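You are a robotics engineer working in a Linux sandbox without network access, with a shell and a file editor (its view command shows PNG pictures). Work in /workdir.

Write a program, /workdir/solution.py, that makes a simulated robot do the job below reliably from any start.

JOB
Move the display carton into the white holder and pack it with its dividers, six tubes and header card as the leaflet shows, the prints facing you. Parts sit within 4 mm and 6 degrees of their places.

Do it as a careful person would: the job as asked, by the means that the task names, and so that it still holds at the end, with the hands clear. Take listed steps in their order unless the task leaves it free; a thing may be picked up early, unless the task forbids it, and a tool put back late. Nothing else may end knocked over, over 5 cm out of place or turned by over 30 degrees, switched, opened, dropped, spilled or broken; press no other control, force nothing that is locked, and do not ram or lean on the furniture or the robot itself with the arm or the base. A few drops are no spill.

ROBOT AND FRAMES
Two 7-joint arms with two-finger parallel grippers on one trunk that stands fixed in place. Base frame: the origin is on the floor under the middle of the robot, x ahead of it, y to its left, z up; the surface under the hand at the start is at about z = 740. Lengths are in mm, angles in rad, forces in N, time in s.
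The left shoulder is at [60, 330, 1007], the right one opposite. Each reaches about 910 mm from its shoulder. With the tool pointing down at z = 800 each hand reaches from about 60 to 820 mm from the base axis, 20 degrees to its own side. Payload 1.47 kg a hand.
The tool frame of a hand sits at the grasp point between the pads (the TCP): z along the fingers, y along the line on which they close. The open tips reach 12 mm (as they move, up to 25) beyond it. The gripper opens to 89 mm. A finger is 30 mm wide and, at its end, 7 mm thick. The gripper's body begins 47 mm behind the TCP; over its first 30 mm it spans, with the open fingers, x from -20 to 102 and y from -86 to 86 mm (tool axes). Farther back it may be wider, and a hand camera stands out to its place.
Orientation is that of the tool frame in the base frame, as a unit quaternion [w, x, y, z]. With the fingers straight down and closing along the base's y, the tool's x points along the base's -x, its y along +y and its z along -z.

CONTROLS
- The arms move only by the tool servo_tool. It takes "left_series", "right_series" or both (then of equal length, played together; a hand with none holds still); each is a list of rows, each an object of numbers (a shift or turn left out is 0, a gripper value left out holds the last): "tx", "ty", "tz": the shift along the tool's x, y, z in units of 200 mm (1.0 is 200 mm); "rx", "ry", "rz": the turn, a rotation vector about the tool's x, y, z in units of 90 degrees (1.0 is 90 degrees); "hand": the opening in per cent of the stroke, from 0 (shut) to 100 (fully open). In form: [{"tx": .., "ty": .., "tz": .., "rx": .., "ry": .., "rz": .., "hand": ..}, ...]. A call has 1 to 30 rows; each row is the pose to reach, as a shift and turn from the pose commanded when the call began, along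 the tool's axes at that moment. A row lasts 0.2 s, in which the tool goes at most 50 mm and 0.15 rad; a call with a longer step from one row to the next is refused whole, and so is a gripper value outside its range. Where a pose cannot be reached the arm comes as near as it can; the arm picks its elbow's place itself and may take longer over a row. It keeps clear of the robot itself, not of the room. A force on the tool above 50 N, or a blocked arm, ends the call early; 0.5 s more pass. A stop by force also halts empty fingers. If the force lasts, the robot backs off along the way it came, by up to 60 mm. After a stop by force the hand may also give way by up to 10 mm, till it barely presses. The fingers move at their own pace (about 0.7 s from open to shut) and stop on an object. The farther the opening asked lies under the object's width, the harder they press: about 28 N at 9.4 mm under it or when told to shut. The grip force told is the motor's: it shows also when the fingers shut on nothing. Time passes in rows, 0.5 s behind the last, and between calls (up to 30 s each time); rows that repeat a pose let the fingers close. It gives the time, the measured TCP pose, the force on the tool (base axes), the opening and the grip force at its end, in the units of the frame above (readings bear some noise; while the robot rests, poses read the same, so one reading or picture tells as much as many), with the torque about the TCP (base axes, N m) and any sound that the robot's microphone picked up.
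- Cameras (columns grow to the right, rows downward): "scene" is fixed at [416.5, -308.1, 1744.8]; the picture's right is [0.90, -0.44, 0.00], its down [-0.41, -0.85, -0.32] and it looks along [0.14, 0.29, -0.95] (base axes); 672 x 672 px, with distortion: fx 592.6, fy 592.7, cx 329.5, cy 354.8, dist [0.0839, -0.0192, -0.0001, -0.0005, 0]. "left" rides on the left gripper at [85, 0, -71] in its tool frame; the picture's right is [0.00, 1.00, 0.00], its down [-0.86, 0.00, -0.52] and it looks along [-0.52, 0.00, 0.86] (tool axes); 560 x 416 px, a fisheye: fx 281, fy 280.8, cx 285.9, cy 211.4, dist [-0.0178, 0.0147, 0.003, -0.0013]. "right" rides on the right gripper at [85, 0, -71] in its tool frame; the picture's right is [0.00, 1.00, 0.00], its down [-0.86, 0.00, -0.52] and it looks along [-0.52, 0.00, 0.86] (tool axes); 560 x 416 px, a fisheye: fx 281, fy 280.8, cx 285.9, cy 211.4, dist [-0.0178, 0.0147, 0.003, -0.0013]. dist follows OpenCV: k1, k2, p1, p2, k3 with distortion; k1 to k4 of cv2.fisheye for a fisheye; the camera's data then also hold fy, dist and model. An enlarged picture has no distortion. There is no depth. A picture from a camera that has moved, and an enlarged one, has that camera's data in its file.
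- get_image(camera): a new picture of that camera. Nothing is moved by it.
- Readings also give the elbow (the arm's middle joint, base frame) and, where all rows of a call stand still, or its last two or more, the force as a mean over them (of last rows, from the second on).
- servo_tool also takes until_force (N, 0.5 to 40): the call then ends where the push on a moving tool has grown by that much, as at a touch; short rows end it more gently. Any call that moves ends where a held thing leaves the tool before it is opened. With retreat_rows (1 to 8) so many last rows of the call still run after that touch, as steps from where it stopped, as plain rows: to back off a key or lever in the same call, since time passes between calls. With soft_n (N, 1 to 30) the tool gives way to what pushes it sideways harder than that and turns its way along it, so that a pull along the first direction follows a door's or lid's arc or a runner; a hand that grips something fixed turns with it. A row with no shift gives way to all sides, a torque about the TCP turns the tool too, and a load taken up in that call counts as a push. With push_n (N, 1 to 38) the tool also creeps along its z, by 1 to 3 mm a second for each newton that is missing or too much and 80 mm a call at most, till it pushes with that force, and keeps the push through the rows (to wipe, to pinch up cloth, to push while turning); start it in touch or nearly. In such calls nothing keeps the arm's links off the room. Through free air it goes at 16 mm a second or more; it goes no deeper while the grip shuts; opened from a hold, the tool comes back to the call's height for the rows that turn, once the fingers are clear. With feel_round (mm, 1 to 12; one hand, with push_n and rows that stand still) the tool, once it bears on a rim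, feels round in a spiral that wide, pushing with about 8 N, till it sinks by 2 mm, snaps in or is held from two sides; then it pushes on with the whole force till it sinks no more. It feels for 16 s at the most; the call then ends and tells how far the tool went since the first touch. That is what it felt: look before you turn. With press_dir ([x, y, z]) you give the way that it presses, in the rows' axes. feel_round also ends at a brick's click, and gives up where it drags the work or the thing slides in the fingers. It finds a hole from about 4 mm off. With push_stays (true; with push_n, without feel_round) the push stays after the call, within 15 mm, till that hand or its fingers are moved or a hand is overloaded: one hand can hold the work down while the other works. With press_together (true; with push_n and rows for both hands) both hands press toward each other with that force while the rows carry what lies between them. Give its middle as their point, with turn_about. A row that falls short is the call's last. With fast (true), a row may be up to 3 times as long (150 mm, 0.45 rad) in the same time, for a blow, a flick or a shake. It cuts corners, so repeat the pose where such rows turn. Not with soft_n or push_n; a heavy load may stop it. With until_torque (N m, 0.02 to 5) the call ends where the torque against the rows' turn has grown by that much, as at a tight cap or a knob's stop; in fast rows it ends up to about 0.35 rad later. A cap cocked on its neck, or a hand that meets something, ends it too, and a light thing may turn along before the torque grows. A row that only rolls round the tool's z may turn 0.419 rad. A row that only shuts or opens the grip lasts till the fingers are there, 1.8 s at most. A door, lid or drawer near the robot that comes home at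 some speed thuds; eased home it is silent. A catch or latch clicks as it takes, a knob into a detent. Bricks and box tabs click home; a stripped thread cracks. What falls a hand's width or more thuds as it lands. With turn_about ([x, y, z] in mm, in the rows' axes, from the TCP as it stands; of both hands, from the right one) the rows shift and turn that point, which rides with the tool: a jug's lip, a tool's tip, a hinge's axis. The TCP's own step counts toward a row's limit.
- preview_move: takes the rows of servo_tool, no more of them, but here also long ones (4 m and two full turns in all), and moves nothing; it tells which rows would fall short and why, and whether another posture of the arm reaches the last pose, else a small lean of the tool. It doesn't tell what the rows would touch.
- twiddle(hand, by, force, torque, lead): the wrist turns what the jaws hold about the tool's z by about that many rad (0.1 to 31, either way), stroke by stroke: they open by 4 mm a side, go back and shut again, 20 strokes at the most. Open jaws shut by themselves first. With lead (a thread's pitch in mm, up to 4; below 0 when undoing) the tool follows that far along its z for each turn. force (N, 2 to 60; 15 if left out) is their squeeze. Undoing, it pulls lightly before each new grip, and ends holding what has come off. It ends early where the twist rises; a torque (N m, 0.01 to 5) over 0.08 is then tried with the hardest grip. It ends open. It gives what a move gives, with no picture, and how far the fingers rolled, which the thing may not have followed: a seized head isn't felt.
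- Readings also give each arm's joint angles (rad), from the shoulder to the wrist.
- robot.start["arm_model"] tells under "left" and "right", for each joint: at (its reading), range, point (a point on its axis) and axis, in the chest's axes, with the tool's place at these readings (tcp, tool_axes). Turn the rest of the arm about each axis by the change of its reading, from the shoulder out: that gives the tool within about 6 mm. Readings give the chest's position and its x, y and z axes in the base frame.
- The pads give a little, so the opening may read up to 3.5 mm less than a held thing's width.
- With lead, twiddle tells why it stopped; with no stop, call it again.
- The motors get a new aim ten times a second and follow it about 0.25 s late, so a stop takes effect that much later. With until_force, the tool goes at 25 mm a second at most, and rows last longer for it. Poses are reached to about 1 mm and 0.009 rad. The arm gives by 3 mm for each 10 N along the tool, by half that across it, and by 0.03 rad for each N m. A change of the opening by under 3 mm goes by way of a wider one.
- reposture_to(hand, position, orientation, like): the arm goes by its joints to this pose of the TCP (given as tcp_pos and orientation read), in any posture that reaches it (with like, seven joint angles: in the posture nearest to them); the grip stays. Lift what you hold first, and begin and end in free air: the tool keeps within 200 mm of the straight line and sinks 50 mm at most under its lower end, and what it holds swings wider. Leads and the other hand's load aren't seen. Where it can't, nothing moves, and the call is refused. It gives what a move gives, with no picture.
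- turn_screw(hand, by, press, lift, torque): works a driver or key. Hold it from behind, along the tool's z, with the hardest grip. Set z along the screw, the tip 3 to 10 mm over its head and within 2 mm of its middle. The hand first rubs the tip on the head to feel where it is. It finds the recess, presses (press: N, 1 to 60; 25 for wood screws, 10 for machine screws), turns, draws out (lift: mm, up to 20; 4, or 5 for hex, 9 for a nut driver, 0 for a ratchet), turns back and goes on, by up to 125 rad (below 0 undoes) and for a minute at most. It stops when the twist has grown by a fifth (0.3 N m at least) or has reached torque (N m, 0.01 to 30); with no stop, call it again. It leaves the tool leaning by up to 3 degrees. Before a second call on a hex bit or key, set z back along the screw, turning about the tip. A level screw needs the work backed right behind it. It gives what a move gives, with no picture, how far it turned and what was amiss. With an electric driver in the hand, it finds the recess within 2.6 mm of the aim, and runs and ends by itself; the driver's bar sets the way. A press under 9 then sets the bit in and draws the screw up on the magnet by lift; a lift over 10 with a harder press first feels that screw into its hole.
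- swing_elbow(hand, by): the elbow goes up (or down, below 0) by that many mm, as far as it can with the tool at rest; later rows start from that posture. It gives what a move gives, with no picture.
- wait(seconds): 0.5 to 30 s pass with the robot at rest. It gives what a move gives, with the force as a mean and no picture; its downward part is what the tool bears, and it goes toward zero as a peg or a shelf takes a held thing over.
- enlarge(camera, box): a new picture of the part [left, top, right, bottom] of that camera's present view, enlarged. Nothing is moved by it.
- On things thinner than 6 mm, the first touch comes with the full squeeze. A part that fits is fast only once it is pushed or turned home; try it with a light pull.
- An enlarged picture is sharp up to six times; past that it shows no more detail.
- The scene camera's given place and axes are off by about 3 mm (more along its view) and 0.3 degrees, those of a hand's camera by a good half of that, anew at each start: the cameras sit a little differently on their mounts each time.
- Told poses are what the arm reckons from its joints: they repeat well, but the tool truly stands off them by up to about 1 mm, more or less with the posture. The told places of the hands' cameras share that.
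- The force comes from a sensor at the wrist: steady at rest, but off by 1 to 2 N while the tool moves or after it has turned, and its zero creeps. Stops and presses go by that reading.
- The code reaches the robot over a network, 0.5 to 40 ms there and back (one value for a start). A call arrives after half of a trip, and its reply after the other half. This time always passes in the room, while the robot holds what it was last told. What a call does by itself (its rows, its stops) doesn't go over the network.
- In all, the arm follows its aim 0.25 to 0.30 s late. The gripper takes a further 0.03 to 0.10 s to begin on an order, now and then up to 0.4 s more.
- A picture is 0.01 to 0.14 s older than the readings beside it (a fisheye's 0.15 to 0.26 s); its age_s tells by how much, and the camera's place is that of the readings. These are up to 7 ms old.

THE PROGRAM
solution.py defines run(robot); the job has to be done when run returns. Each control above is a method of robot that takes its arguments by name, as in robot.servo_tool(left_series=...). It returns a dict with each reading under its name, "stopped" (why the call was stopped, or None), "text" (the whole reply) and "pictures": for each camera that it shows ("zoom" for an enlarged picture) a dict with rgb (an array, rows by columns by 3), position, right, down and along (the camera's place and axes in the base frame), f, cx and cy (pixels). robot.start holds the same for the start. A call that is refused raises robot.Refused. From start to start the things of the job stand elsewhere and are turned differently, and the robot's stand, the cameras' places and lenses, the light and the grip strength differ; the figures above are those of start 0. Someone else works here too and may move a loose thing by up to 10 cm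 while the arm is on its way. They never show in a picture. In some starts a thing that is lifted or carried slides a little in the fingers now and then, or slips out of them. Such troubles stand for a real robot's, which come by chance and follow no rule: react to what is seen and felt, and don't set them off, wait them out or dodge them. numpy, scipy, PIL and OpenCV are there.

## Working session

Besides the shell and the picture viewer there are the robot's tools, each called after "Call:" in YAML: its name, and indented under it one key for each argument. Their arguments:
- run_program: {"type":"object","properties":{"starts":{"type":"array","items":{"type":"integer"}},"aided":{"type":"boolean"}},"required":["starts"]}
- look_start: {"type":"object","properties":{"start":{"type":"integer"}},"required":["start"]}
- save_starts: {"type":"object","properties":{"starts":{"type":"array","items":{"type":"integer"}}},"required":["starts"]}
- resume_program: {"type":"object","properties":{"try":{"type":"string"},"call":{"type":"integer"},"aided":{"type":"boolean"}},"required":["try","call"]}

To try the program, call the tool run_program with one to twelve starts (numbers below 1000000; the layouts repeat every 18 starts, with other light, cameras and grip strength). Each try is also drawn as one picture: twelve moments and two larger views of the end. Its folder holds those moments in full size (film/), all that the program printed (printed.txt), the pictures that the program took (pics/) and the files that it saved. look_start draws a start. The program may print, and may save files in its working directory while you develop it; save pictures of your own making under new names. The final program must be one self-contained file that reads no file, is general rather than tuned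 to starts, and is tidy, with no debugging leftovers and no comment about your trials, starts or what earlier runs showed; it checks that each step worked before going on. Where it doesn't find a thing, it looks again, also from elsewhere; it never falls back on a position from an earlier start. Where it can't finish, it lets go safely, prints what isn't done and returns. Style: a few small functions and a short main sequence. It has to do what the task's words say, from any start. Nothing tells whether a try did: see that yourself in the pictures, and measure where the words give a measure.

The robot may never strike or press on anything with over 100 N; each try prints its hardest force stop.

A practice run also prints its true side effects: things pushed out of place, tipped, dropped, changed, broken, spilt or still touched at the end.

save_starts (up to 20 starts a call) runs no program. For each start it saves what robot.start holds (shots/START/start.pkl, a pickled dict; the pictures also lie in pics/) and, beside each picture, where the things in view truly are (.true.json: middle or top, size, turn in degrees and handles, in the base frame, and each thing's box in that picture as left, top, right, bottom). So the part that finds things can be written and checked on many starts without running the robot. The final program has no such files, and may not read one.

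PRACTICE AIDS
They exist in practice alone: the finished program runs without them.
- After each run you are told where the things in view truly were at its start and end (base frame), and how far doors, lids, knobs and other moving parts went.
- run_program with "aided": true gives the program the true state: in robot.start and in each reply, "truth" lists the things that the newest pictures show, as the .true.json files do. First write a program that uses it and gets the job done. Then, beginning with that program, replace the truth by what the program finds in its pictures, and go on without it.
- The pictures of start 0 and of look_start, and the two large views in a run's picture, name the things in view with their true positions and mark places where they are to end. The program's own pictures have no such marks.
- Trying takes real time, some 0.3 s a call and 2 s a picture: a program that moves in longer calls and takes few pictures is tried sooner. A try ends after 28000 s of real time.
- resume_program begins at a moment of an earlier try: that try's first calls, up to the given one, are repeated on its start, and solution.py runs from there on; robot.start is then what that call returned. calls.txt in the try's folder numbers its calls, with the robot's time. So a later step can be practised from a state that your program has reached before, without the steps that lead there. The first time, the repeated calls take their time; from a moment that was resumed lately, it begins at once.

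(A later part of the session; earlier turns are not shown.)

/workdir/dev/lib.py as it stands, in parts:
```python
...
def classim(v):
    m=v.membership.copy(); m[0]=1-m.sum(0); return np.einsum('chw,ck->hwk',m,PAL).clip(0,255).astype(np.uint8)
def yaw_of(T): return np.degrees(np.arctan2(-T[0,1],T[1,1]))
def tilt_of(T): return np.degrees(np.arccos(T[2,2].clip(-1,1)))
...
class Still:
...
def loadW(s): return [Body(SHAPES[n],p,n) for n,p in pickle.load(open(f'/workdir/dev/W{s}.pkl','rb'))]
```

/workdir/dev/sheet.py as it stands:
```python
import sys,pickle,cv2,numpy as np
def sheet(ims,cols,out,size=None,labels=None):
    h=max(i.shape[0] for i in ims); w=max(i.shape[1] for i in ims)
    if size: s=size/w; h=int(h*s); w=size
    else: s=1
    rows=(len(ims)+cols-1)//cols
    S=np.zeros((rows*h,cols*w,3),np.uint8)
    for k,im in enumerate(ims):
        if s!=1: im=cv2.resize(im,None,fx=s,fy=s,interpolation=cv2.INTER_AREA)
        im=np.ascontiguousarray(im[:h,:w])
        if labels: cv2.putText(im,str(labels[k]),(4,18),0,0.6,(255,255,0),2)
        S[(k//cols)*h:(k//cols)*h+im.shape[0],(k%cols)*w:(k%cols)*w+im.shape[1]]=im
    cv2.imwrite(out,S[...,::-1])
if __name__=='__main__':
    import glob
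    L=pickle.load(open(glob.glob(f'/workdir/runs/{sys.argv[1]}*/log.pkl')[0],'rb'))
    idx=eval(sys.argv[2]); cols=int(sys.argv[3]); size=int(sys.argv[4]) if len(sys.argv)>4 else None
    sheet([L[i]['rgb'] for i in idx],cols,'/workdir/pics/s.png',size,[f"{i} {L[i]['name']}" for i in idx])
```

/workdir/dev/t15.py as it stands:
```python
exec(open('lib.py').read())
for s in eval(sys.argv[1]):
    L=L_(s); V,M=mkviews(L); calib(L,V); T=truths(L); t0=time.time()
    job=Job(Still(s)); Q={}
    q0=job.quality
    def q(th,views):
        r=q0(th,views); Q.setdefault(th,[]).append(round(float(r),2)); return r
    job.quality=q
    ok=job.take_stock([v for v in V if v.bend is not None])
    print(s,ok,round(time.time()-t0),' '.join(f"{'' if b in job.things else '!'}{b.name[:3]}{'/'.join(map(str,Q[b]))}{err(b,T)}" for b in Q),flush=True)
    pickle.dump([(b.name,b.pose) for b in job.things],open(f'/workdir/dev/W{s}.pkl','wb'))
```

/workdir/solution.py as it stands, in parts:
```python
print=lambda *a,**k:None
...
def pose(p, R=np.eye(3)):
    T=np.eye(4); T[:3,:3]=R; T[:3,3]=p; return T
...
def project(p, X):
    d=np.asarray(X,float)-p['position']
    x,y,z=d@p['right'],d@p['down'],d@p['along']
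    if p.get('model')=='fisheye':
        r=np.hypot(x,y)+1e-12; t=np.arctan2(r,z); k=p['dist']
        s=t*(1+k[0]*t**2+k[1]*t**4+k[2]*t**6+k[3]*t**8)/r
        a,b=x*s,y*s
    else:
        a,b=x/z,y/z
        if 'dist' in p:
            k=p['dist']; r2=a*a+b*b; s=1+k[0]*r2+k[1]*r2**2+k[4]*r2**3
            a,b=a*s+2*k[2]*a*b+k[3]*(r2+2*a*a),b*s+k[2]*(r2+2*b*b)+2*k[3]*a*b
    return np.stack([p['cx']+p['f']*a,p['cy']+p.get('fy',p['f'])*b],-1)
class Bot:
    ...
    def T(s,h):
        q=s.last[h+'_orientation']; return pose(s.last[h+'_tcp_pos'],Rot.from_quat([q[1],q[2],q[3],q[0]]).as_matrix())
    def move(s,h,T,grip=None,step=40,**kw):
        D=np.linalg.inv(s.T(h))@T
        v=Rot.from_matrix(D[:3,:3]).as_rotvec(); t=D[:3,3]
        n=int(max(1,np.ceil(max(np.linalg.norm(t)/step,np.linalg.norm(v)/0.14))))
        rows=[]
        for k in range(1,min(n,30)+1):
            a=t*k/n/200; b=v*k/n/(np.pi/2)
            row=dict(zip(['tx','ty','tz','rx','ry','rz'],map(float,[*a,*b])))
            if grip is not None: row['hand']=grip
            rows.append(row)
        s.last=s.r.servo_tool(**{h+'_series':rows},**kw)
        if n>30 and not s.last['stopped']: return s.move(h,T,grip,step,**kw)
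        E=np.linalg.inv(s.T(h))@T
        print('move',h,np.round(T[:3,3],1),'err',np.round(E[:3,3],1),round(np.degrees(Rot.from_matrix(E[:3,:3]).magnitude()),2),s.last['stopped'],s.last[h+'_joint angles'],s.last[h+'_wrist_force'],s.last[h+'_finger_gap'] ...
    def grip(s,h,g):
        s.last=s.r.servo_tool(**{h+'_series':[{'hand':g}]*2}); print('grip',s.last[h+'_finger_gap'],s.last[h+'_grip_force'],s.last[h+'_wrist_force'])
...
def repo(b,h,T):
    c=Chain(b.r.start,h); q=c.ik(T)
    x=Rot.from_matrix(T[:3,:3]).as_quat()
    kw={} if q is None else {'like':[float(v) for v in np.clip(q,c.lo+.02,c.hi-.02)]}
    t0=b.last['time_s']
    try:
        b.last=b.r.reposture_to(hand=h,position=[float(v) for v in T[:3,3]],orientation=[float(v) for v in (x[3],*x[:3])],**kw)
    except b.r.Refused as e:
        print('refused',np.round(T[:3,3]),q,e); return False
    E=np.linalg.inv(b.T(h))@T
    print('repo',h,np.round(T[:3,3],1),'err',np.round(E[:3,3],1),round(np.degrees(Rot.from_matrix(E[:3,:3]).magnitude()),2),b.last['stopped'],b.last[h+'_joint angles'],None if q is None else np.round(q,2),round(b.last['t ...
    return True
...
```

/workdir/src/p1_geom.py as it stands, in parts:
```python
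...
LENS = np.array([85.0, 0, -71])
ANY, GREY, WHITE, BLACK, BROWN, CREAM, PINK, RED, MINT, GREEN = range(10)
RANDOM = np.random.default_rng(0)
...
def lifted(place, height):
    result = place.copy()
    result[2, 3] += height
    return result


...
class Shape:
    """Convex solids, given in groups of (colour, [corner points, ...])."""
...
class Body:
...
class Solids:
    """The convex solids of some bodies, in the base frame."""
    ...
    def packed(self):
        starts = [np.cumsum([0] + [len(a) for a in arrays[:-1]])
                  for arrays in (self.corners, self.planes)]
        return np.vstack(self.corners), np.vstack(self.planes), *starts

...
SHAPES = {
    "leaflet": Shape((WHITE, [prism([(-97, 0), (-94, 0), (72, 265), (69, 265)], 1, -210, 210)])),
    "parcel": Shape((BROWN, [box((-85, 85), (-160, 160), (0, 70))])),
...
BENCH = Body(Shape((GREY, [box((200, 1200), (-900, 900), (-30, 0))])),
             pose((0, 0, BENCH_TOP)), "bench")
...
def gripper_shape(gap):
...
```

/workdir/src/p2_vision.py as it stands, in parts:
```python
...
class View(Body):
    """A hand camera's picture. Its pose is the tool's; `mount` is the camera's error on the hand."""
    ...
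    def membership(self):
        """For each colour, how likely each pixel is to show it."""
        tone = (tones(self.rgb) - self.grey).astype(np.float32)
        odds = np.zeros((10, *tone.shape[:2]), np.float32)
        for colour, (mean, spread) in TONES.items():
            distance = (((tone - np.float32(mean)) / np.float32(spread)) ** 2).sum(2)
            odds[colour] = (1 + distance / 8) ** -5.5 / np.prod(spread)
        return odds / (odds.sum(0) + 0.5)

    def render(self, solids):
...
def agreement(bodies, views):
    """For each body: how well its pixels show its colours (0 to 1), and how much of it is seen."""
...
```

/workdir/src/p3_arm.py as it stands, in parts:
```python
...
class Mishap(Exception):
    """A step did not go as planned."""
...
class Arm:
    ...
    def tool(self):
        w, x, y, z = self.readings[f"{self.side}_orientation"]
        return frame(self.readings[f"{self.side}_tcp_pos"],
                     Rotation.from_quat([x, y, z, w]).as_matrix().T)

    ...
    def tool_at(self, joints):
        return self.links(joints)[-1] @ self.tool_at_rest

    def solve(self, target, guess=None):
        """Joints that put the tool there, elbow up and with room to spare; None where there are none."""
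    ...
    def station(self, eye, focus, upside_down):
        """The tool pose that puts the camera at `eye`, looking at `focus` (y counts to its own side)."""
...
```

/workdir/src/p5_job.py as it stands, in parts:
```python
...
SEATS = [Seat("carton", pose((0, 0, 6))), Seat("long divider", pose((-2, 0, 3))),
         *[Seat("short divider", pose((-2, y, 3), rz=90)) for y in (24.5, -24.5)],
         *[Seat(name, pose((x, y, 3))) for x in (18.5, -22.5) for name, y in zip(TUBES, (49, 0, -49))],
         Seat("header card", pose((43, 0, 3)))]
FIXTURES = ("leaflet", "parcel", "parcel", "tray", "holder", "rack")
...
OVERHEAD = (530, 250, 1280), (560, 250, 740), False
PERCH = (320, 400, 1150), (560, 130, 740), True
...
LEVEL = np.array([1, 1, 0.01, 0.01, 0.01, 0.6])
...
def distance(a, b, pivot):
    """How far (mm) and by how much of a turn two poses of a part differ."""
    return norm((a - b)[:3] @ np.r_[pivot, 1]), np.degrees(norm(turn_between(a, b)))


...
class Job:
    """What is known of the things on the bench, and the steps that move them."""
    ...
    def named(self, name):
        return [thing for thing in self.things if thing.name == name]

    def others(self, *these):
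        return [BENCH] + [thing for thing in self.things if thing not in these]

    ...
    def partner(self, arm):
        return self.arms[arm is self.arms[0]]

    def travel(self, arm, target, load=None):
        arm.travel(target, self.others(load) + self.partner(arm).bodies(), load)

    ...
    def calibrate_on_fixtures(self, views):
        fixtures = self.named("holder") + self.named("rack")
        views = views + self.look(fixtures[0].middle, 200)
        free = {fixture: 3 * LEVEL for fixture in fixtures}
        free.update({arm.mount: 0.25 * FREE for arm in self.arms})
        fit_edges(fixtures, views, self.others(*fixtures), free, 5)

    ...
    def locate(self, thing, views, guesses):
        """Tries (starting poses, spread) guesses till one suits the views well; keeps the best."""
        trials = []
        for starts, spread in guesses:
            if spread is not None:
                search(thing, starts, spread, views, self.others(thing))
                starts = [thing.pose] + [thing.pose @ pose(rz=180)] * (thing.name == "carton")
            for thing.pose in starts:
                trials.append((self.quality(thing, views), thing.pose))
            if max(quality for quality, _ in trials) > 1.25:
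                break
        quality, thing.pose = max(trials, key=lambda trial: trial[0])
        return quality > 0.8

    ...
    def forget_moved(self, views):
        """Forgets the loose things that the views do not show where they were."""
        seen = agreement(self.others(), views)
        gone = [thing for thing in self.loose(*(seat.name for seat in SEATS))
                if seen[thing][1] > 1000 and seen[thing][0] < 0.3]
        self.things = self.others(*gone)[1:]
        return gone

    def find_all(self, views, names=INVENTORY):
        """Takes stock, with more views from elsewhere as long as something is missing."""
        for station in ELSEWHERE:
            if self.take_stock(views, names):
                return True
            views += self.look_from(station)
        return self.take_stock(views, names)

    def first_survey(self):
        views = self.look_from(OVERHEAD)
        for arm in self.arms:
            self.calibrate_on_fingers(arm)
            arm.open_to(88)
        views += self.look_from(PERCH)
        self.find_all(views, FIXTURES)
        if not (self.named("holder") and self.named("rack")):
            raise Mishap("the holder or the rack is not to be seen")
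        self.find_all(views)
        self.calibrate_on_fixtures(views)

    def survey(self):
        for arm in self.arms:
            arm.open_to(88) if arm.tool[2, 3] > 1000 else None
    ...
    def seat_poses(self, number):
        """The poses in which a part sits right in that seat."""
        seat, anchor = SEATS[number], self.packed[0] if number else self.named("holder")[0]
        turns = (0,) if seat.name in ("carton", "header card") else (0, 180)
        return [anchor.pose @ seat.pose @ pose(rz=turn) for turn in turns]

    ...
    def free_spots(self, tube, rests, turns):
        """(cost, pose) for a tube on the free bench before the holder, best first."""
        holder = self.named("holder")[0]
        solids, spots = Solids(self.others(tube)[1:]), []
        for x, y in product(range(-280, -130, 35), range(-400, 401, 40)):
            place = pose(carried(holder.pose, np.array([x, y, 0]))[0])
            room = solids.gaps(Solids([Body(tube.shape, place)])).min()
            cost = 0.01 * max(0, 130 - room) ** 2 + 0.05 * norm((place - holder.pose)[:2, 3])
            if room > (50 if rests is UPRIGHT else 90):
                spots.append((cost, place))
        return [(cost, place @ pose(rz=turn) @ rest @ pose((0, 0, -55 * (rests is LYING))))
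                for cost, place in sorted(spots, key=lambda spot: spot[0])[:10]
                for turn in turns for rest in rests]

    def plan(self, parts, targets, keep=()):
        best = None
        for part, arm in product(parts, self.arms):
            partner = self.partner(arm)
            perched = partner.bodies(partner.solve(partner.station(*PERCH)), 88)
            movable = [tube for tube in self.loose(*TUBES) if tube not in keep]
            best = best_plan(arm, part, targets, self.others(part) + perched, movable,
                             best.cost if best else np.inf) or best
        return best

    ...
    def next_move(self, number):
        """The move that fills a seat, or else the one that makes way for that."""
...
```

View /workdir/pics/s.png

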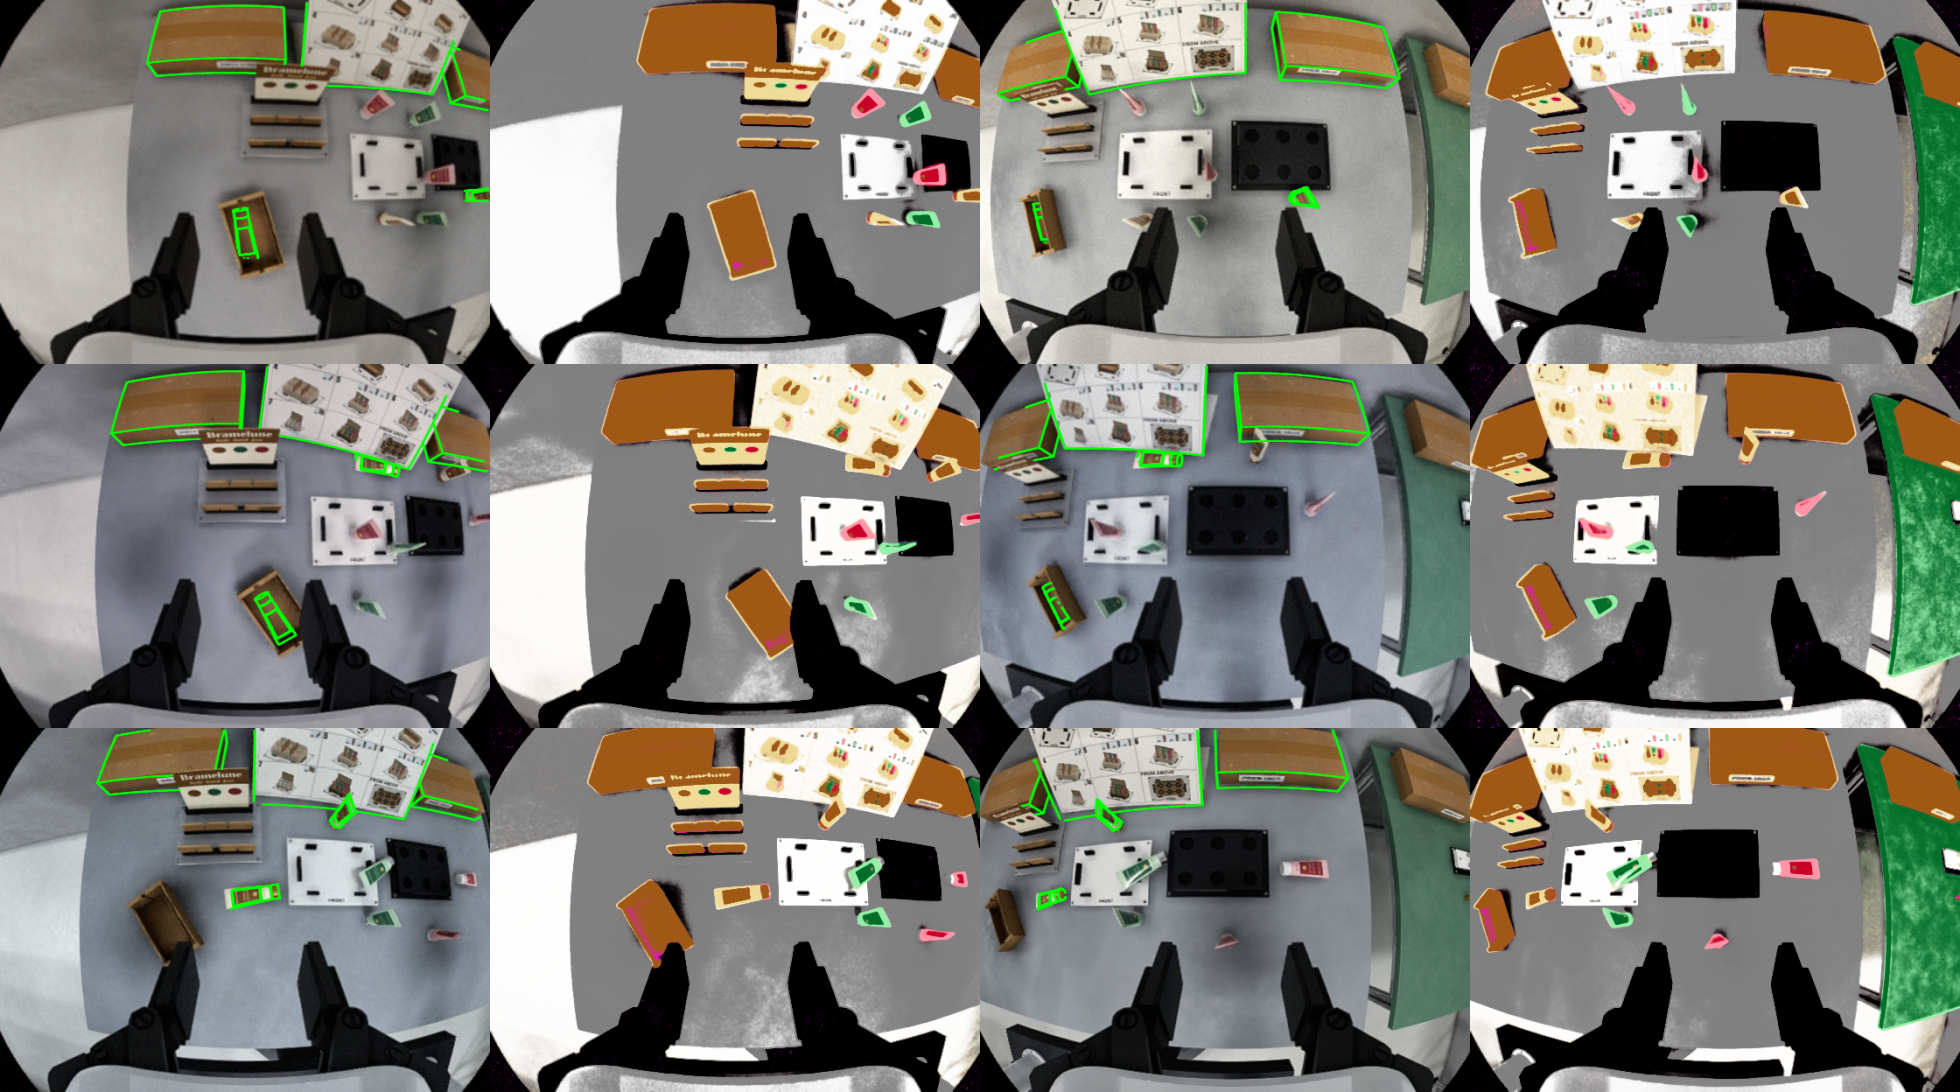

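```bash
cd /workdir; python - <<'E'
p='/workdir/src/p1_geom.py'; s=open(p).read()
s=s.replace("MINT, GREEN = range(10)","MINT, GREEN, PAPER = range(11)")
s=s.replace('"leaflet": Shape((WHITE,','"leaflet": Shape((PAPER,')
open(p,'w').write(s)
p='/workdir/src/p2_vision.py'; s=open(p).read()
s=s.replace("np.zeros((10, *tone.shape[:2])","np.zeros((PAPER + 1, *tone.shape[:2])")
s=s.replace('''        return odds / (odds.sum(0) + 0.5)
''','''        shares = odds / (odds.sum(0) + 0.5)
        shares[PAPER] = shares[WHITE] + shares[CREAM]
        return shares
''')
open(p,'w').write(s)
p='/workdir/src/p5_job.py'; s=open(p).read()
s=s.replace("return [BENCH] + [thing for thing in self.things if thing not in these]","return [thing for thing in self.things if thing not in these]")
s=s.replace("arm.travel(target, self.others(load) + self","arm.travel(target, [BENCH] + self.others(load) + self")
s=s.replace("self.things = self.others(*gone)[1:]","self.things = self.others(*gone)")
s=s.replace("Solids(self.others(tube)[1:])","Solids(self.others(tube))")
s=s.replace("self.others(part) + perched","[BENCH] + self.others(part) + perched")
s=s.replace("agreement(self.others(), views)","agreement(self.things, views)")
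s=s.replace("return quality > 0.8","return quality > (0.6 if thing.name in FIXTURES else 1.0)")
open(p,'w').write(s)
p='/workdir/dev/lib.py'; s=open(p).read()
s=s.replace("m=v.membership.copy()","m=v.membership[:10].copy()")
open(p,'w').write(s)
E
cd dev; export OMP_NUM_THREADS=1 OPENBLAS_NUM_THREADS=1; (timeout 560 python t15.py "range(36,45)" > a.txt 2>&1 &) ; timeout 560 python t15.py "range(45,54)" > b.txt 2>&1; sleep 15; cat a.txt b.txt
```

```text
36 True 24 lea1.41(919,-176,-4) par1.47(925,281,-2) par1.11(919,-579,5) tra1.54(626,-417,-0) hol1.31(607,-148,-0) rac1.03(700,121,-0) car1.52/1.39[2,-0,0] hea1.52[1,-0,-1] lon1.45[3,-0,2] sho1.48/1.45[1,1,0] sho1.48/1.45[1,0,0] pin1.25[3,2,3] gre1.36[6,2,2] cre1.36[4,4,2] pin1.47[3,-1,-0] gre1.4[4,0,1] cre1.32[3,-1,1]
37 True 24 lea1.42(929,-135,-0) par1.52(924,327,-2) par1.13(913,-516,2) tra1.46(622,-370,-1) hol1.36(606,-100,0) rac1.07(700,169,-1) car1.52/1.39[1,-1,0] hea1.61[3,-0,-0] lon1.44[1,0,1] sho1.45/1.56[1,-1,2] sho1.45/1.6[2,-1,2] pin1.46[2,-2,0] gre1.62[4,1,0] cre1.28[1,2,1] pin1.33[2,-0,1] gre1.51[4,1,-1] cre1.61[4,1,0]
38 True 31 lea1.02(903,-90,4) par1.34(920,278,-5) par1.18(912,-580,3) tra1.58(626,-420,0) hol1.38(608,-149,0) rac0.94(702,121,-0) car1.53/1.35[4,-0,2] hea1.55[2,0,-0] lon1.41[2,0,1] sho1.47/1.34[3,1,1] sho1.43/1.34[3,1,1] pin1.21/1.21[2,1,0] gre1.3[2,-1,4] cre1.08/1.06[11,3,2] pin1.28[2,4,3] gre1.33[3,0,1] cre1.58[2,3,0]
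39 True 26 lea1.19(925,-39,-2) par1.13(917,-527,2) par1.29(918,329,-4) tra1.64(626,-369,0) hol1.46(608,-99,0) rac0.97(701,170,0) car1.48/1.28[5,-0,1] hea1.5[5,-0,-0] lon1.48[3,0,1] sho1.55/1.37[4,2,2] sho1.56/1.37[3,-0,1] pin1.26[3,0,1] gre1.38[4,-1,0] cre1.27[1,0,1] pin1.31[4,2,0] gre1.37[2,-1,1] cre1.33[3,-1,1]
40 True 26 lea1.17(931,-59,-6) par1.13(920,-480,4) par1.49(925,379,-2) tra1.52(623,-320,-0) hol1.59(606,-50,-0) rac1.1(701,220,-0) car1.63/1.51[1,0,0] hea1.72[2,0,-1] lon1.43[2,0,2] sho1.38/1.58[2,1,2] sho1.38/1.57[3,-1,2] pin1.52[2,4,2] gre1.47[3,3,0] cre1.46[3,1,1] pin1.46[3,1,1] gre1.46[1,-0,1] cre1.52[3,-0,1]
41 True 30 lea1.29(895,33,1) par1.14(919,-376,4) par1.42(922,480,-4) tra1.62(625,-221,0) hol1.43(608,50,-0) rac1.07(701,321,-0) car1.61/1.46[3,0,0] hea1.53[4,0,-1] lon1.53[3,1,0] sho1.53/1.53[3,2,1] sho1.56/1.53[3,1,2] pin1.45[1,-1,1] gre1.48[2,0,1] cre1.33[1,-2,1] pin1.11/1.14[3,-3,2] gre1.27[4,3,2] cre1.48[2,1,1]
42 True 28 lea1.52(903,-35,2) par1.48(922,426,-2) par1.07(913,-425,6) tra1.69(624,-270,-0) hol1.42(606,0,0) rac0.94(700,270,-1) car1.5/1.32[2,1,1] hea1.53[2,0,-0] lon1.41[3,0,1] sho1.36/1.44[2,1,1] sho1.35/1.57[2,0,2] pin1.4[1,1,1] gre1.3[2,-3,2] cre1.39[0,3,1] pin1.28[1,-1,1] gre1.48[1,-1,0] cre1.44[2,0,0]
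43 True 27 lea1.23(922,-54,-1) par1.52(926,380,-2) par1.14(916,-475,4) tra1.58(625,-321,-0) hol1.41(608,-49,-0) rac0.98(702,221,-0) car1.59/1.36[2,-1,1] hea1.65[4,-0,-0] lon1.48[3,-1,2] sho1.51/1.51[4,-0,0] sho1.5/1.58[3,-1,1] pin1.42[2,3,3] gre1.48[1,-2,-1] cre1.4[2,1,1] pin1.49[1,-0,1] gre1.27[2,-1,-0] cre1.55[3,-0,2]
44 True 28 lea1.16(905,-141,-0) par1.51(925,280,-2) par1.13(917,-579,5) tra1.42(625,-417,-0) hol1.34(607,-148,-0) rac1.02(700,122,-0) car1.46/1.28[2,-0,0] hea1.43[1,-0,-1] lon1.4[1,0,2] sho1.32/1.41[2,-0,2] sho1.32/1.24[1,1,1] pin1.28[5,-3,1] gre1.24/1.25[6,-2,0] cre1.37[2,1,1] pin1.27[2,4,2] gre1.54[2,1,1] cre1.43[2,3,1]
45 True 25 lea1.29(901,-21,-0) par1.44(923,432,-2) par1.16(922,-426,4) tra1.61(626,-268,-0) hol1.5(607,2,0) rac1.06(701,272,0) car1.59/1.41[3,-0,0] hea1.67[5,-0,-1] lon1.55[3,0,1] sho1.53/1.63[2,-0,0] sho1.53/1.62[2,-1,1] pin1.44[4,-1,1] gre1.5[3,1,0] cre1.65[4,0,1] pin1.39[2,-3,1] gre1.37[4,-1,1] cre1.47[5,-1,1]
46 True 28 lea1.48(901,-44,-10) par1.13(919,-477,3) par1.48(926,380,-2) tra1.62(626,-322,0) hol1.33(608,-49,-0) rac0.99(702,221,-0) car1.49/1.3[4,-0,2] hea1.62[3,-1,-1] lon1.49[2,-0,1] sho1.53/1.48[3,0,0] sho1.74/1.48[4,-1,1] pin1.27[3,0,1] gre1.43[2,1,0] cre1.52[4,1,-1] pin1.25/1.24[2,2,1] gre1.29[4,-1,1] cre1.38[4,2,2]
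47 True 27 lea1.06(875,-48,-7) par1.49(922,328,-2) par1.18(915,-526,2) tra1.66(625,-368,0) hol1.55(606,-98,0) rac1.06(700,172,0) car1.44/1.55[3,-0,2] hea1.63[3,-0,-0] lon1.54[2,-0,2] sho1.52/1.4[4,1,1] sho1.56/1.4[2,-1,1] pin1.62[1,0,-1] gre1.4[3,-0,0] cre1.42[1,1,1] pin1.38[2,-0,2] gre1.38[1,1,0] cre1.39[2,-2,4]
48 True 29 lea1.12(902,-124,-2) par1.59(927,280,-2) par1.13(915,-571,4) tra1.58(624,-418,-0) hol1.18(607,-148,-0) rac1.04(702,122,-0) car1.57/1.34[1,-0,0] hea1.67[3,-0,-0] lon1.46[1,0,1] sho1.44/1.43[3,1,2] sho1.29/1.43[2,0,1] pin1.42[1,-2,1] gre1.36[2,3,1] cre1.45[1,-0,1] pin1.21/1.34[5,1,1] gre1.35[1,-2,1] cre1.47[3,-0,1]
49 True 26 lea1.15(889,-144,-3) par1.56(925,281,-2) par1.06(919,-574,5) tra1.51(627,-422,0) hol1.32(608,-148,0) rac1.01(701,122,-0) car1.54/1.4[1,1,0] hea1.61[2,0,-1] lon1.39[3,0,2] sho1.35/1.53[2,0,2] sho1.35/1.48[2,0,2] pin1.34[3,0,4] gre1.44[3,-3,2] cre1.37[1,-1,1] pin1.34[4,5,1] gre1.29[6,-0,1] cre1.34[2,6,2]
50 True 27 lea1.26(987,4,-2) par1.14(967,-427,3) par1.46(976,432,-2) tra1.35(677,-267,0) hol1.48(659,1,-0) rac0.88(753,271,0) car1.65/1.49[2,0,1] hea1.65[3,-0,-1] lon1.45[4,2,3] sho1.46/1.59[3,1,3] sho1.46/1.6[4,3,1] pin1.43[2,0,1] gre1.31[3,-3,1] cre1.33[2,-1,0] pin1.34[1,-1,2] gre1.29[7,6,12] cre1.34[5,6,4]
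51 True 28 lea1.37(935,-23,-2) par1.18(967,-423,2) par1.27(969,434,-5) tra1.37(676,-271,-0) hol1.3(659,2,-0) rac0.94(753,271,-0) car1.54/1.33[4,0,1] hea1.71[6,0,-0] lon1.56[4,-0,1] sho1.63/1.59[5,-0,1] sho1.32/1.59[2,1,2] pin1.51[5,-1,-0] gre1.49[3,0,1] cre1.59[4,-0,-1] pin1.44[5,-0,1] gre1.38[6,2,4] cre1.57[5,-1,0]
52 True 27 lea1.09(909,-43,5) par1.32(922,330,-5) par1.14(919,-528,4) tra1.7(626,-368,-0) hol1.49(609,-98,-0) rac0.99(703,166,0) car1.52/1.49[3,-0,0] hea1.59[4,0,-0] lon1.41[6,0,1] sho1.45/1.4[5,1,4] sho1.39/1.4[4,1,4] pin1.4[6,2,2] gre1.44[4,1,1] cre1.39[2,0,0] pin1.37[3,-0,2] gre1.3[5,4,3] cre1.56[4,-2,1]
53 True 26 lea1.15(931,-62,-8) par1.52(927,332,-2) par1.11(920,-518,4) tra1.51(627,-371,0) hol1.39(610,-100,-0) rac1.09(703,171,0) car1.59/1.5[3,-0,2] hea1.7[5,-1,-0] lon1.52[3,-1,2] sho1.46/1.55[4,0,0] sho1.46/1.6[3,-0,1] pin1.28[3,-4,1] gre1.53[3,-1,1] cre1.42[4,-2,1] pin1.28[3,-2,2] gre1.31[3,-2,1] cre1.44[7,-3,1]
```

```bash
cd /workdir; python - <<'E'
p='/workdir/src/p5_job.py'; s=open(p).read()
s=s.replace('''        self.find_all(views)
        self.calibrate_on_fixtures(views)
''','''        self.find_all(views)
        for thing in self.named("leaflet") + self.named("parcel"):
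            self.locate(thing, views, [([thing.pose], 20 * LEVEL)])
        self.calibrate_on_fixtures(views)
''')
open(p,'w').write(s)
E
cat > dev/hook.py <<'E'


# ======================= development harness
import pickle as _pk, time as _tm, traceback as _tb
_run = run
def run(robot):
    np.set_printoptions(precision=1, suppress=True, linewidth=200)
    out = open("dbg.txt", "w"); S = dict(n=0, truth={}, t=0.0); snaps = []; calls = []
    def say(*a): print(f"[{S['n']} {S['t']:.0f}s]", *a, file=out, flush=True)
    class Proxy:
        start, Refused = robot.start, robot.Refused
        def __getattr__(self, name):
            def f(**kw):
                S["n"] += 1
                try: r = getattr(robot, name)(**kw)
                except robot.Refused as e:
                    say("REFUSED", name, e); raise
                S["t"] = r.get("time_s", S["t"])
                if r.get("truth") is not None and r.get("pictures"):
                    if S.get("tn", -9) < S["n"] - 1: S["truth"] = {}
                    S["tn"] = S["n"]
                    for t in r["truth"]: S["truth"][t["name"], tuple(t["centre"])] = t
                for p in (r.get("pictures") or {}).values(): p["n"] = S["n"]
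                calls.append((name, kw, {k: v for k, v in r.items() if k != "pictures"}))
                if r["stopped"]: say("   stopped:", str(r["stopped"])[:150])
                for w in ("thud", "click", "crack"):
                    if w in r["text"]: say("   sound:", w)
                return r
            return f
    def yaw(T): return np.degrees(np.arctan2(-T[0, 1], T[1, 1]))
    def tilt(T): return np.degrees(np.arccos(T[2, 2].clip(-1, 1)))
    def show(T): return f"{T[:3,3]} y{yaw(T):.1f} t{tilt(T):.1f}"
    def err(b):
        c = [t for t in S["truth"].values() if b.name.split()[-1] in t["name"].split() and (b.name.split()[0] in t["name"] or "tube" in b.name)]
        if not c: return ""
        t = min(c, key=lambda t: norm(t["centre"] - b.middle)); m = 360 if b.name == "carton" else 180
        return f"ERR{b.middle - t['centre']} y{(yaw(b.pose)-90-t['yaw']+m/2)%m-m/2:.1f} t{tilt(b.pose)-t['tilt']:.1f}"
    vi = View.__init__
    def vinit(self, picture, *a):
        vi(self, picture, *a); self.meta = {k: v for k, v in picture.items() if k != "rgb"}; self.tool0 = self.pose
    View.__init__ = vinit
    def vsnap(v): return dict(meta=v.meta, tool0=v.tool0, pose=v.pose, mount=v.mount.pose, grey=v.grey, rb=[(b.shape.colours, b.shape.corners, b.pose) for b in v.robot_bodies])
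    def wrap(cls, name):
        old = getattr(cls, name)
        def deco(new): setattr(cls, name, lambda self, *a, **k: new(old, self, *a, **k))
        return deco
    Q = []
    @wrap(Job, "quality")
    def _(old, self, *a):
        q = old(self, *a); Q.append(round(float(q), 2)); return q
    @wrap(Job, "locate")
    def _(old, self, thing, views, *a, **k):
        Q.clear(); before = thing.pose; r = old(self, thing, views, *a, **k)
        snaps.append(dict(n=S["n"], name=thing.name, before=before, after=thing.pose, others=[(b.name, b.pose) for b in self.others(thing)], views=[vsnap(v) for v in views], truth=list(S["truth"].values())))
        d = distance(before, thing.pose, thing.pivot)
        say(f"   see#{len(snaps)-1}", thing.name, "ok" if r else "FAIL", Q, show(thing.pose), f"moved {d[0]:.1f}/{d[1]:.1f}", err(thing)); return r
    @wrap(Job, "forget_moved")
    def _(old, self, views):
        seen = agreement(self.things, views); r = old(self, views)
        low = [(b.name, round(float(v[0]), 2), int(v[1])) for b, v in seen.items() if v[0] < 0.45 and v[1] > 300 and b.name not in FIXTURES]
        if low or r: say("   low", low, "GONE" if r else "", [b.name for b in r])
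        return r
    @wrap(Job, "next_move")
    def _(old, self, number):
        t0 = _tm.process_time(); plan, k = r = old(self, number); A = plan.part.pose @ plan.grip.taken; B = plan.target @ plan.grip.held
        say(f"PLAN seat {number}->{k}", plan.arm.side, plan.part.name, f"cost {plan.cost:.0f} w{plan.grip.width} o{plan.grip.opening}", show(plan.part.pose), "->", show(plan.target), "toolz", A[:3, 2].round(2).tolist(), B[:3, 2].round(2).tolist(), f"cpu {_tm.process_time()-t0:.1f}"); return r
    @wrap(Arm, "route")
    def _(old, self, *a):
        r = old(self, *a); say("   route", self.side, [int(self.tool_at(q)[2, 3]) for q in r]); return r
    @wrap(Arm, "slide")
    def _(old, self, target, *a, **k):
        r = old(self, target, *a, **k); d = distance(self.tool, target, np.zeros(3)); F = np.array(self.readings[self.side + "_wrist_force"])
        if k.get("touch") or d[0] > 2.5 or norm(F) > 6: say("   slide", k, "off", (self.tool - target)[:3, 3], f"{d[1]:.1f}", "F", F, "gap", self.gap)
        return r
    @wrap(Job, "misfit")
    def _(old, self, part, number):
        r = old(self, part, number); say(f"   misfit {number} {r:.2f}"); return r
    @wrap(Job, "survey")
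    def _(old, self, *a): say("SURVEY"); return old(self, *a)
    @wrap(Job, "let_go")
    def _(old, self, *a): say("LET GO"); return old(self, *a)
    mi = Mishap.__init__
    def minit(self, *a): say("MISHAP", *a); mi(self, *a)
    Mishap.__init__ = minit
    t0 = _tm.time()
    try: _run(Proxy())
    except Exception: say(_tb.format_exc()); raise
    finally:
        say("END wall", round(_tm.time() - t0), "cpu", round(_tm.process_time()))
        _pk.dump(snaps, open("snaps.pkl", "wb")); _pk.dump(calls, open("calls.pkl", "wb"))
E
cat > mk.sh <<'E'
#!/bin/bash
cd /workdir; if [ "$1" = final ]; then cat src/p*.py > solution.py; else cat src/p*.py dev/hook.py > solution.py; fi; python -c "import ast;ast.parse(open('/workdir/solution.py').read())" && wc -l solution.py
E
chmod +x mk.sh; ./mk.sh
cat > dev/t17.py <<'E'
exec(open('lib.py').read())
# offline planning dry run on surveyed worlds
for s in eval(sys.argv[1]):
    job=Job(Still(s)); job.things=loadW(s); t0=time.time(); o=[]
    class Fake(Exception): pass
    for arm in job.arms:
        def call(control,arm=arm,**k):
            if control=='reposture_to':
                arm.readings={**arm.readings,arm.side+'_tcp_pos':k['position'],arm.side+'_orientation':k['orientation'],arm.side+'_joint angles':k['like']}
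        arm.call=call
    def put(arm,T):
        q=arm.solve(T); x,y,z,w=Rotation.from_matrix(T[:3,:3]).as_quat()
        arm.call('reposture_to',position=T[:3,3],orientation=[w,x,y,z],like=q)
    def gap(arm,g): arm.readings={**arm.readings,arm.side+'_finger_gap':g}
    try:
        for st in (OVERHEAD,PERCH):
            for arm in sorted(job.arms,key=lambda a:a.tool[2,3]): job.travel(arm,arm.station(*st))
        for n in range(len(SEATS)):
            for _ in range(6):
                plan,k=job.next_move(n); arm,part,g=plan.arm,plan.part,plan.grip; pa=job.partner(arm)
                A=part.pose@g.taken; B=plan.target@g.held
                o.append(f"{arm.side[0].upper()}:{part.name[:3]}{'' if k is not None else '>up' if plan.target[2,2]>.9 else '>lie'}({plan.cost:.0f},{tilt_of(-A):.0f}/{tilt_of(-B):.0f})")
                job.travel(pa,pa.station(*PERCH)); gap(pa,88); gap(arm,g.opening)
                job.travel(arm,lifted(A,g.rise)); gap(arm,g.width); part.pose=arm.tool@inv(g.held)
                job.travel(arm,lifted(B,HOVER),part); part.pose=plan.target; gap(arm,g.opening)
                if k is not None: job.packed[k]=part; break
    except Mishap as e: o.append('MISHAP '+str(e))
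    print(s,round(time.time()-t0),' '.join(o),flush=True)
E
cd dev; export OMP_NUM_THREADS=1 OPENBLAS_NUM_THREADS=1; timeout 500 python t17.py "(36,42,45)"
```

```text
1237 solution.py
36 5 R:cre>up(-26,2/0) R:car(-12,0/0) MISHAP no way to get at the long divider
42 7 L:gre>up(-25,2/0) L:car(-19,1/0) L:lon(91,7/0) MISHAP no way to get at the short divider
45 5 L:car(-19,0/0) L:lon(102,5/0) MISHAP no way to get at the short divider
```

```bash
cd /workdir/dev; cat > t18.py <<'E'
exec(open('lib.py').read())
job=Job(Still(45)); job.things=loadW(45); H=job.named('holder')[0]; C=job.named('carton')[0]; C.pose=H.pose@SEATS[0].pose; job.packed[0]=C
def gaps(tool,g,bodies):
    out={}
    for nm,gp in (('open',g.opening),('shut',g.width)):
        G=Body(gripper_shape(gp),tool); s=Solids(bodies)
        for b in bodies:
            a=Solids([b]); o=Solids([G])
            def beyond(a,b):
                h=a.packed[0]@b.packed[1][:,:3].T
                return np.maximum.reduceat(np.minimum.reduceat(h,a.packed[2],0)+b.packed[1][:,3],b.packed[3],1)
            m=np.maximum(beyond(a,o),beyond(o,a).T)
            if m.min()<10: out[nm,b.name]=(round(m.min(),1),tuple(map(int,np.unravel_index(m.argmin(),m.shape))))
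    return out
Ld=job.named('long divider')[0]; print(Ld.pose)
for g in sorted(GRIPS['divider'],key=lambda g:g.cost)[:10:2]: print(g.cost,gaps(Ld.pose@g.taken,g,job.things))
Ld.pose=job.seat_poses(1)[0]; job.packed[1]=Ld
g=sorted(GRIPS['divider'],key=lambda g:g.cost)[0]; print('place',gaps(Ld.pose@g.held,g,job.things))
Sd=job.named('short divider')[0]
for g in sorted(GRIPS['short'],key=lambda g:g.cost)[:8]:
    print(g.cost,gaps(Sd.pose@g.taken,g,job.things),'\n    place',gaps(job.seat_poses(2)[0]@g.held,g,job.things))
E
python t18.py
```

```text
[[  1.    -0.     0.01 700.6 ]
 [  0.     1.     0.01 271.34]
 [ -0.01  -0.01   1.   744.35]
 [  0.     0.     0.     1.  ]]
-21.0 {('open', 'header card'): (np.float64(-4.4), (3, 6)), ('open', 'long divider'): (np.float64(4.0), (1, 1)), ('shut', 'header card'): (np.float64(-1.1), (0, 8)), ('shut', 'long divider'): (np.float64(-0.0), (1, 1))}
-19.0 {('open', 'header card'): (np.float64(-4.4), (3, 6)), ('open', 'long divider'): (np.float64(4.0), (1, 0)), ('shut', 'header card'): (np.float64(-1.1), (0, 8)), ('shut', 'long divider'): (np.float64(-0.0), (1, 0))}
-19.0 {('open', 'header card'): (np.float64(-4.4), (3, 6)), ('open', 'long divider'): (np.float64(4.0), (1, 0)), ('shut', 'header card'): (np.float64(-1.1), (0, 8)), ('shut', 'long divider'): (np.float64(0.0), (1, 0))}
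-18.3 {('open', 'header card'): (np.float64(-1.3), (3, 6)), ('open', 'long divider'): (np.float64(3.6), (1, 1)), ('shut', 'header card'): (np.float64(2.3), (3, 6)), ('shut', 'long divider'): (np.float64(-0.4), (1, 0))}
-18.3 {('open', 'header card'): (np.float64(-7.8), (0, 8)), ('open', 'long divider'): (np.float64(3.6), (1, 0)), ('shut', 'header card'): (np.float64(-7.8), (0, 8)), ('shut', 'long divider'): (np.float64(-0.4), (1, 1))}
place {('open', 'long divider'): (np.float64(4.0), (1, 0)), ('shut', 'long divider'): (np.float64(0.0), (1, 0))}
-16.5 {('open', 'short divider'): (np.float64(5.0), (0, 1)), ('shut', 'short divider'): (np.float64(-0.5), (0, 1))} 
    place {('open', 'carton'): (np.float64(3.5), (1, 2)), ('open', 'long divider'): (np.float64(4.5), (1, 3)), ('shut', 'carton'): (np.float64(3.5), (1, 2)), ('shut', 'long divider'): (np.float64(4.5), (1, 3))}
-16.5 {('open', 'short divider'): (np.float64(5.0), (0, 0)), ('shut', 'short divider'): (np.float64(-0.5), (0, 0))} 
    place {('open', 'carton'): (np.float64(3.5), (1, 2)), ('open', 'long divider'): (np.float64(4.5), (1, 2)), ('shut', 'carton'): (np.float64(3.5), (1, 2)), ('shut', 'long divider'): (np.float64(4.5), (1, 2))}
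-16.5 {('open', 'short divider'): (np.float64(4.9), (0, 1)), ('shut', 'short divider'): (np.float64(-0.6), (0, 1))} 
    place {('open', 'carton'): (np.float64(3.5), (3, 2)), ('open', 'long divider'): (np.float64(4.5), (1, 3)), ('shut', 'carton'): (np.float64(3.5), (3, 2)), ('shut', 'long divider'): (np.float64(4.5), (1, 3))}
-16.5 {('open', 'short divider'): (np.float64(4.9), (0, 0)), ('shut', 'short divider'): (np.float64(-0.6), (0, 0))} 
    place {('open', 'carton'): (np.float64(3.5), (3, 2)), ('open', 'long divider'): (np.float64(4.5), (1, 2)), ('shut', 'carton'): (np.float64(3.5), (3, 2)), ('shut', 'long divider'): (np.float64(4.5), (1, 2))}
-15.22 {('open', 'short divider'): (np.float64(5.0), (0, 1)), ('shut', 'short divider'): (np.float64(-0.5), (0, 1))} 
    place {('open', 'carton'): (np.float64(4.1), (1, 2)), ('open', 'long divider'): (np.float64(3.8), (2, 2)), ('shut', 'carton'): (np.float64(4.1), (1, 2)), ('shut', 'long divider'): (np.float64(3.9), (1, 3))}
-15.22 {('open', 'short divider'): (np.float64(5.0), (0, 0)), ('shut', 'short divider'): (np.float64(-0.5), (0, 0))} 
    place {('open', 'carton'): (np.float64(2.8), (1, 2)), ('open', 'long divider'): (np.float64(3.5), (1, 2)), ('shut', 'carton'): (np.float64(2.9), (1, 2)), ('shut', 'long divider'): (np.float64(3.5), (1, 2))}
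-15.22 {('open', 'short divider'): (np.float64(5.0), (0, 1)), ('shut', 'short divider'): (np.float64(-0.5), (0, 1))} 
    place {('open', 'carton'): (np.float64(2.8), (1, 2)), ('open', 'long divider'): (np.float64(3.5), (1, 3)), ('shut', 'carton'): (np.float64(2.9), (1, 2)), ('shut', 'long divider'): (np.float64(3.5), (1, 3))}
-15.22 {('open', 'short divider'): (np.float64(5.0), (0, 0)), ('shut', 'short divider'): (np.float64(-0.5), (0, 0))} 
    place {('open', 'carton'): (np.float64(4.1), (1, 2)), ('open', 'long divider'): (np.float64(3.8), (2, 3)), ('shut', 'carton'): (np.float64(4.1), (1, 2)), ('shut', 'long divider'): (np.float64(3.9), (1, 2))}
```

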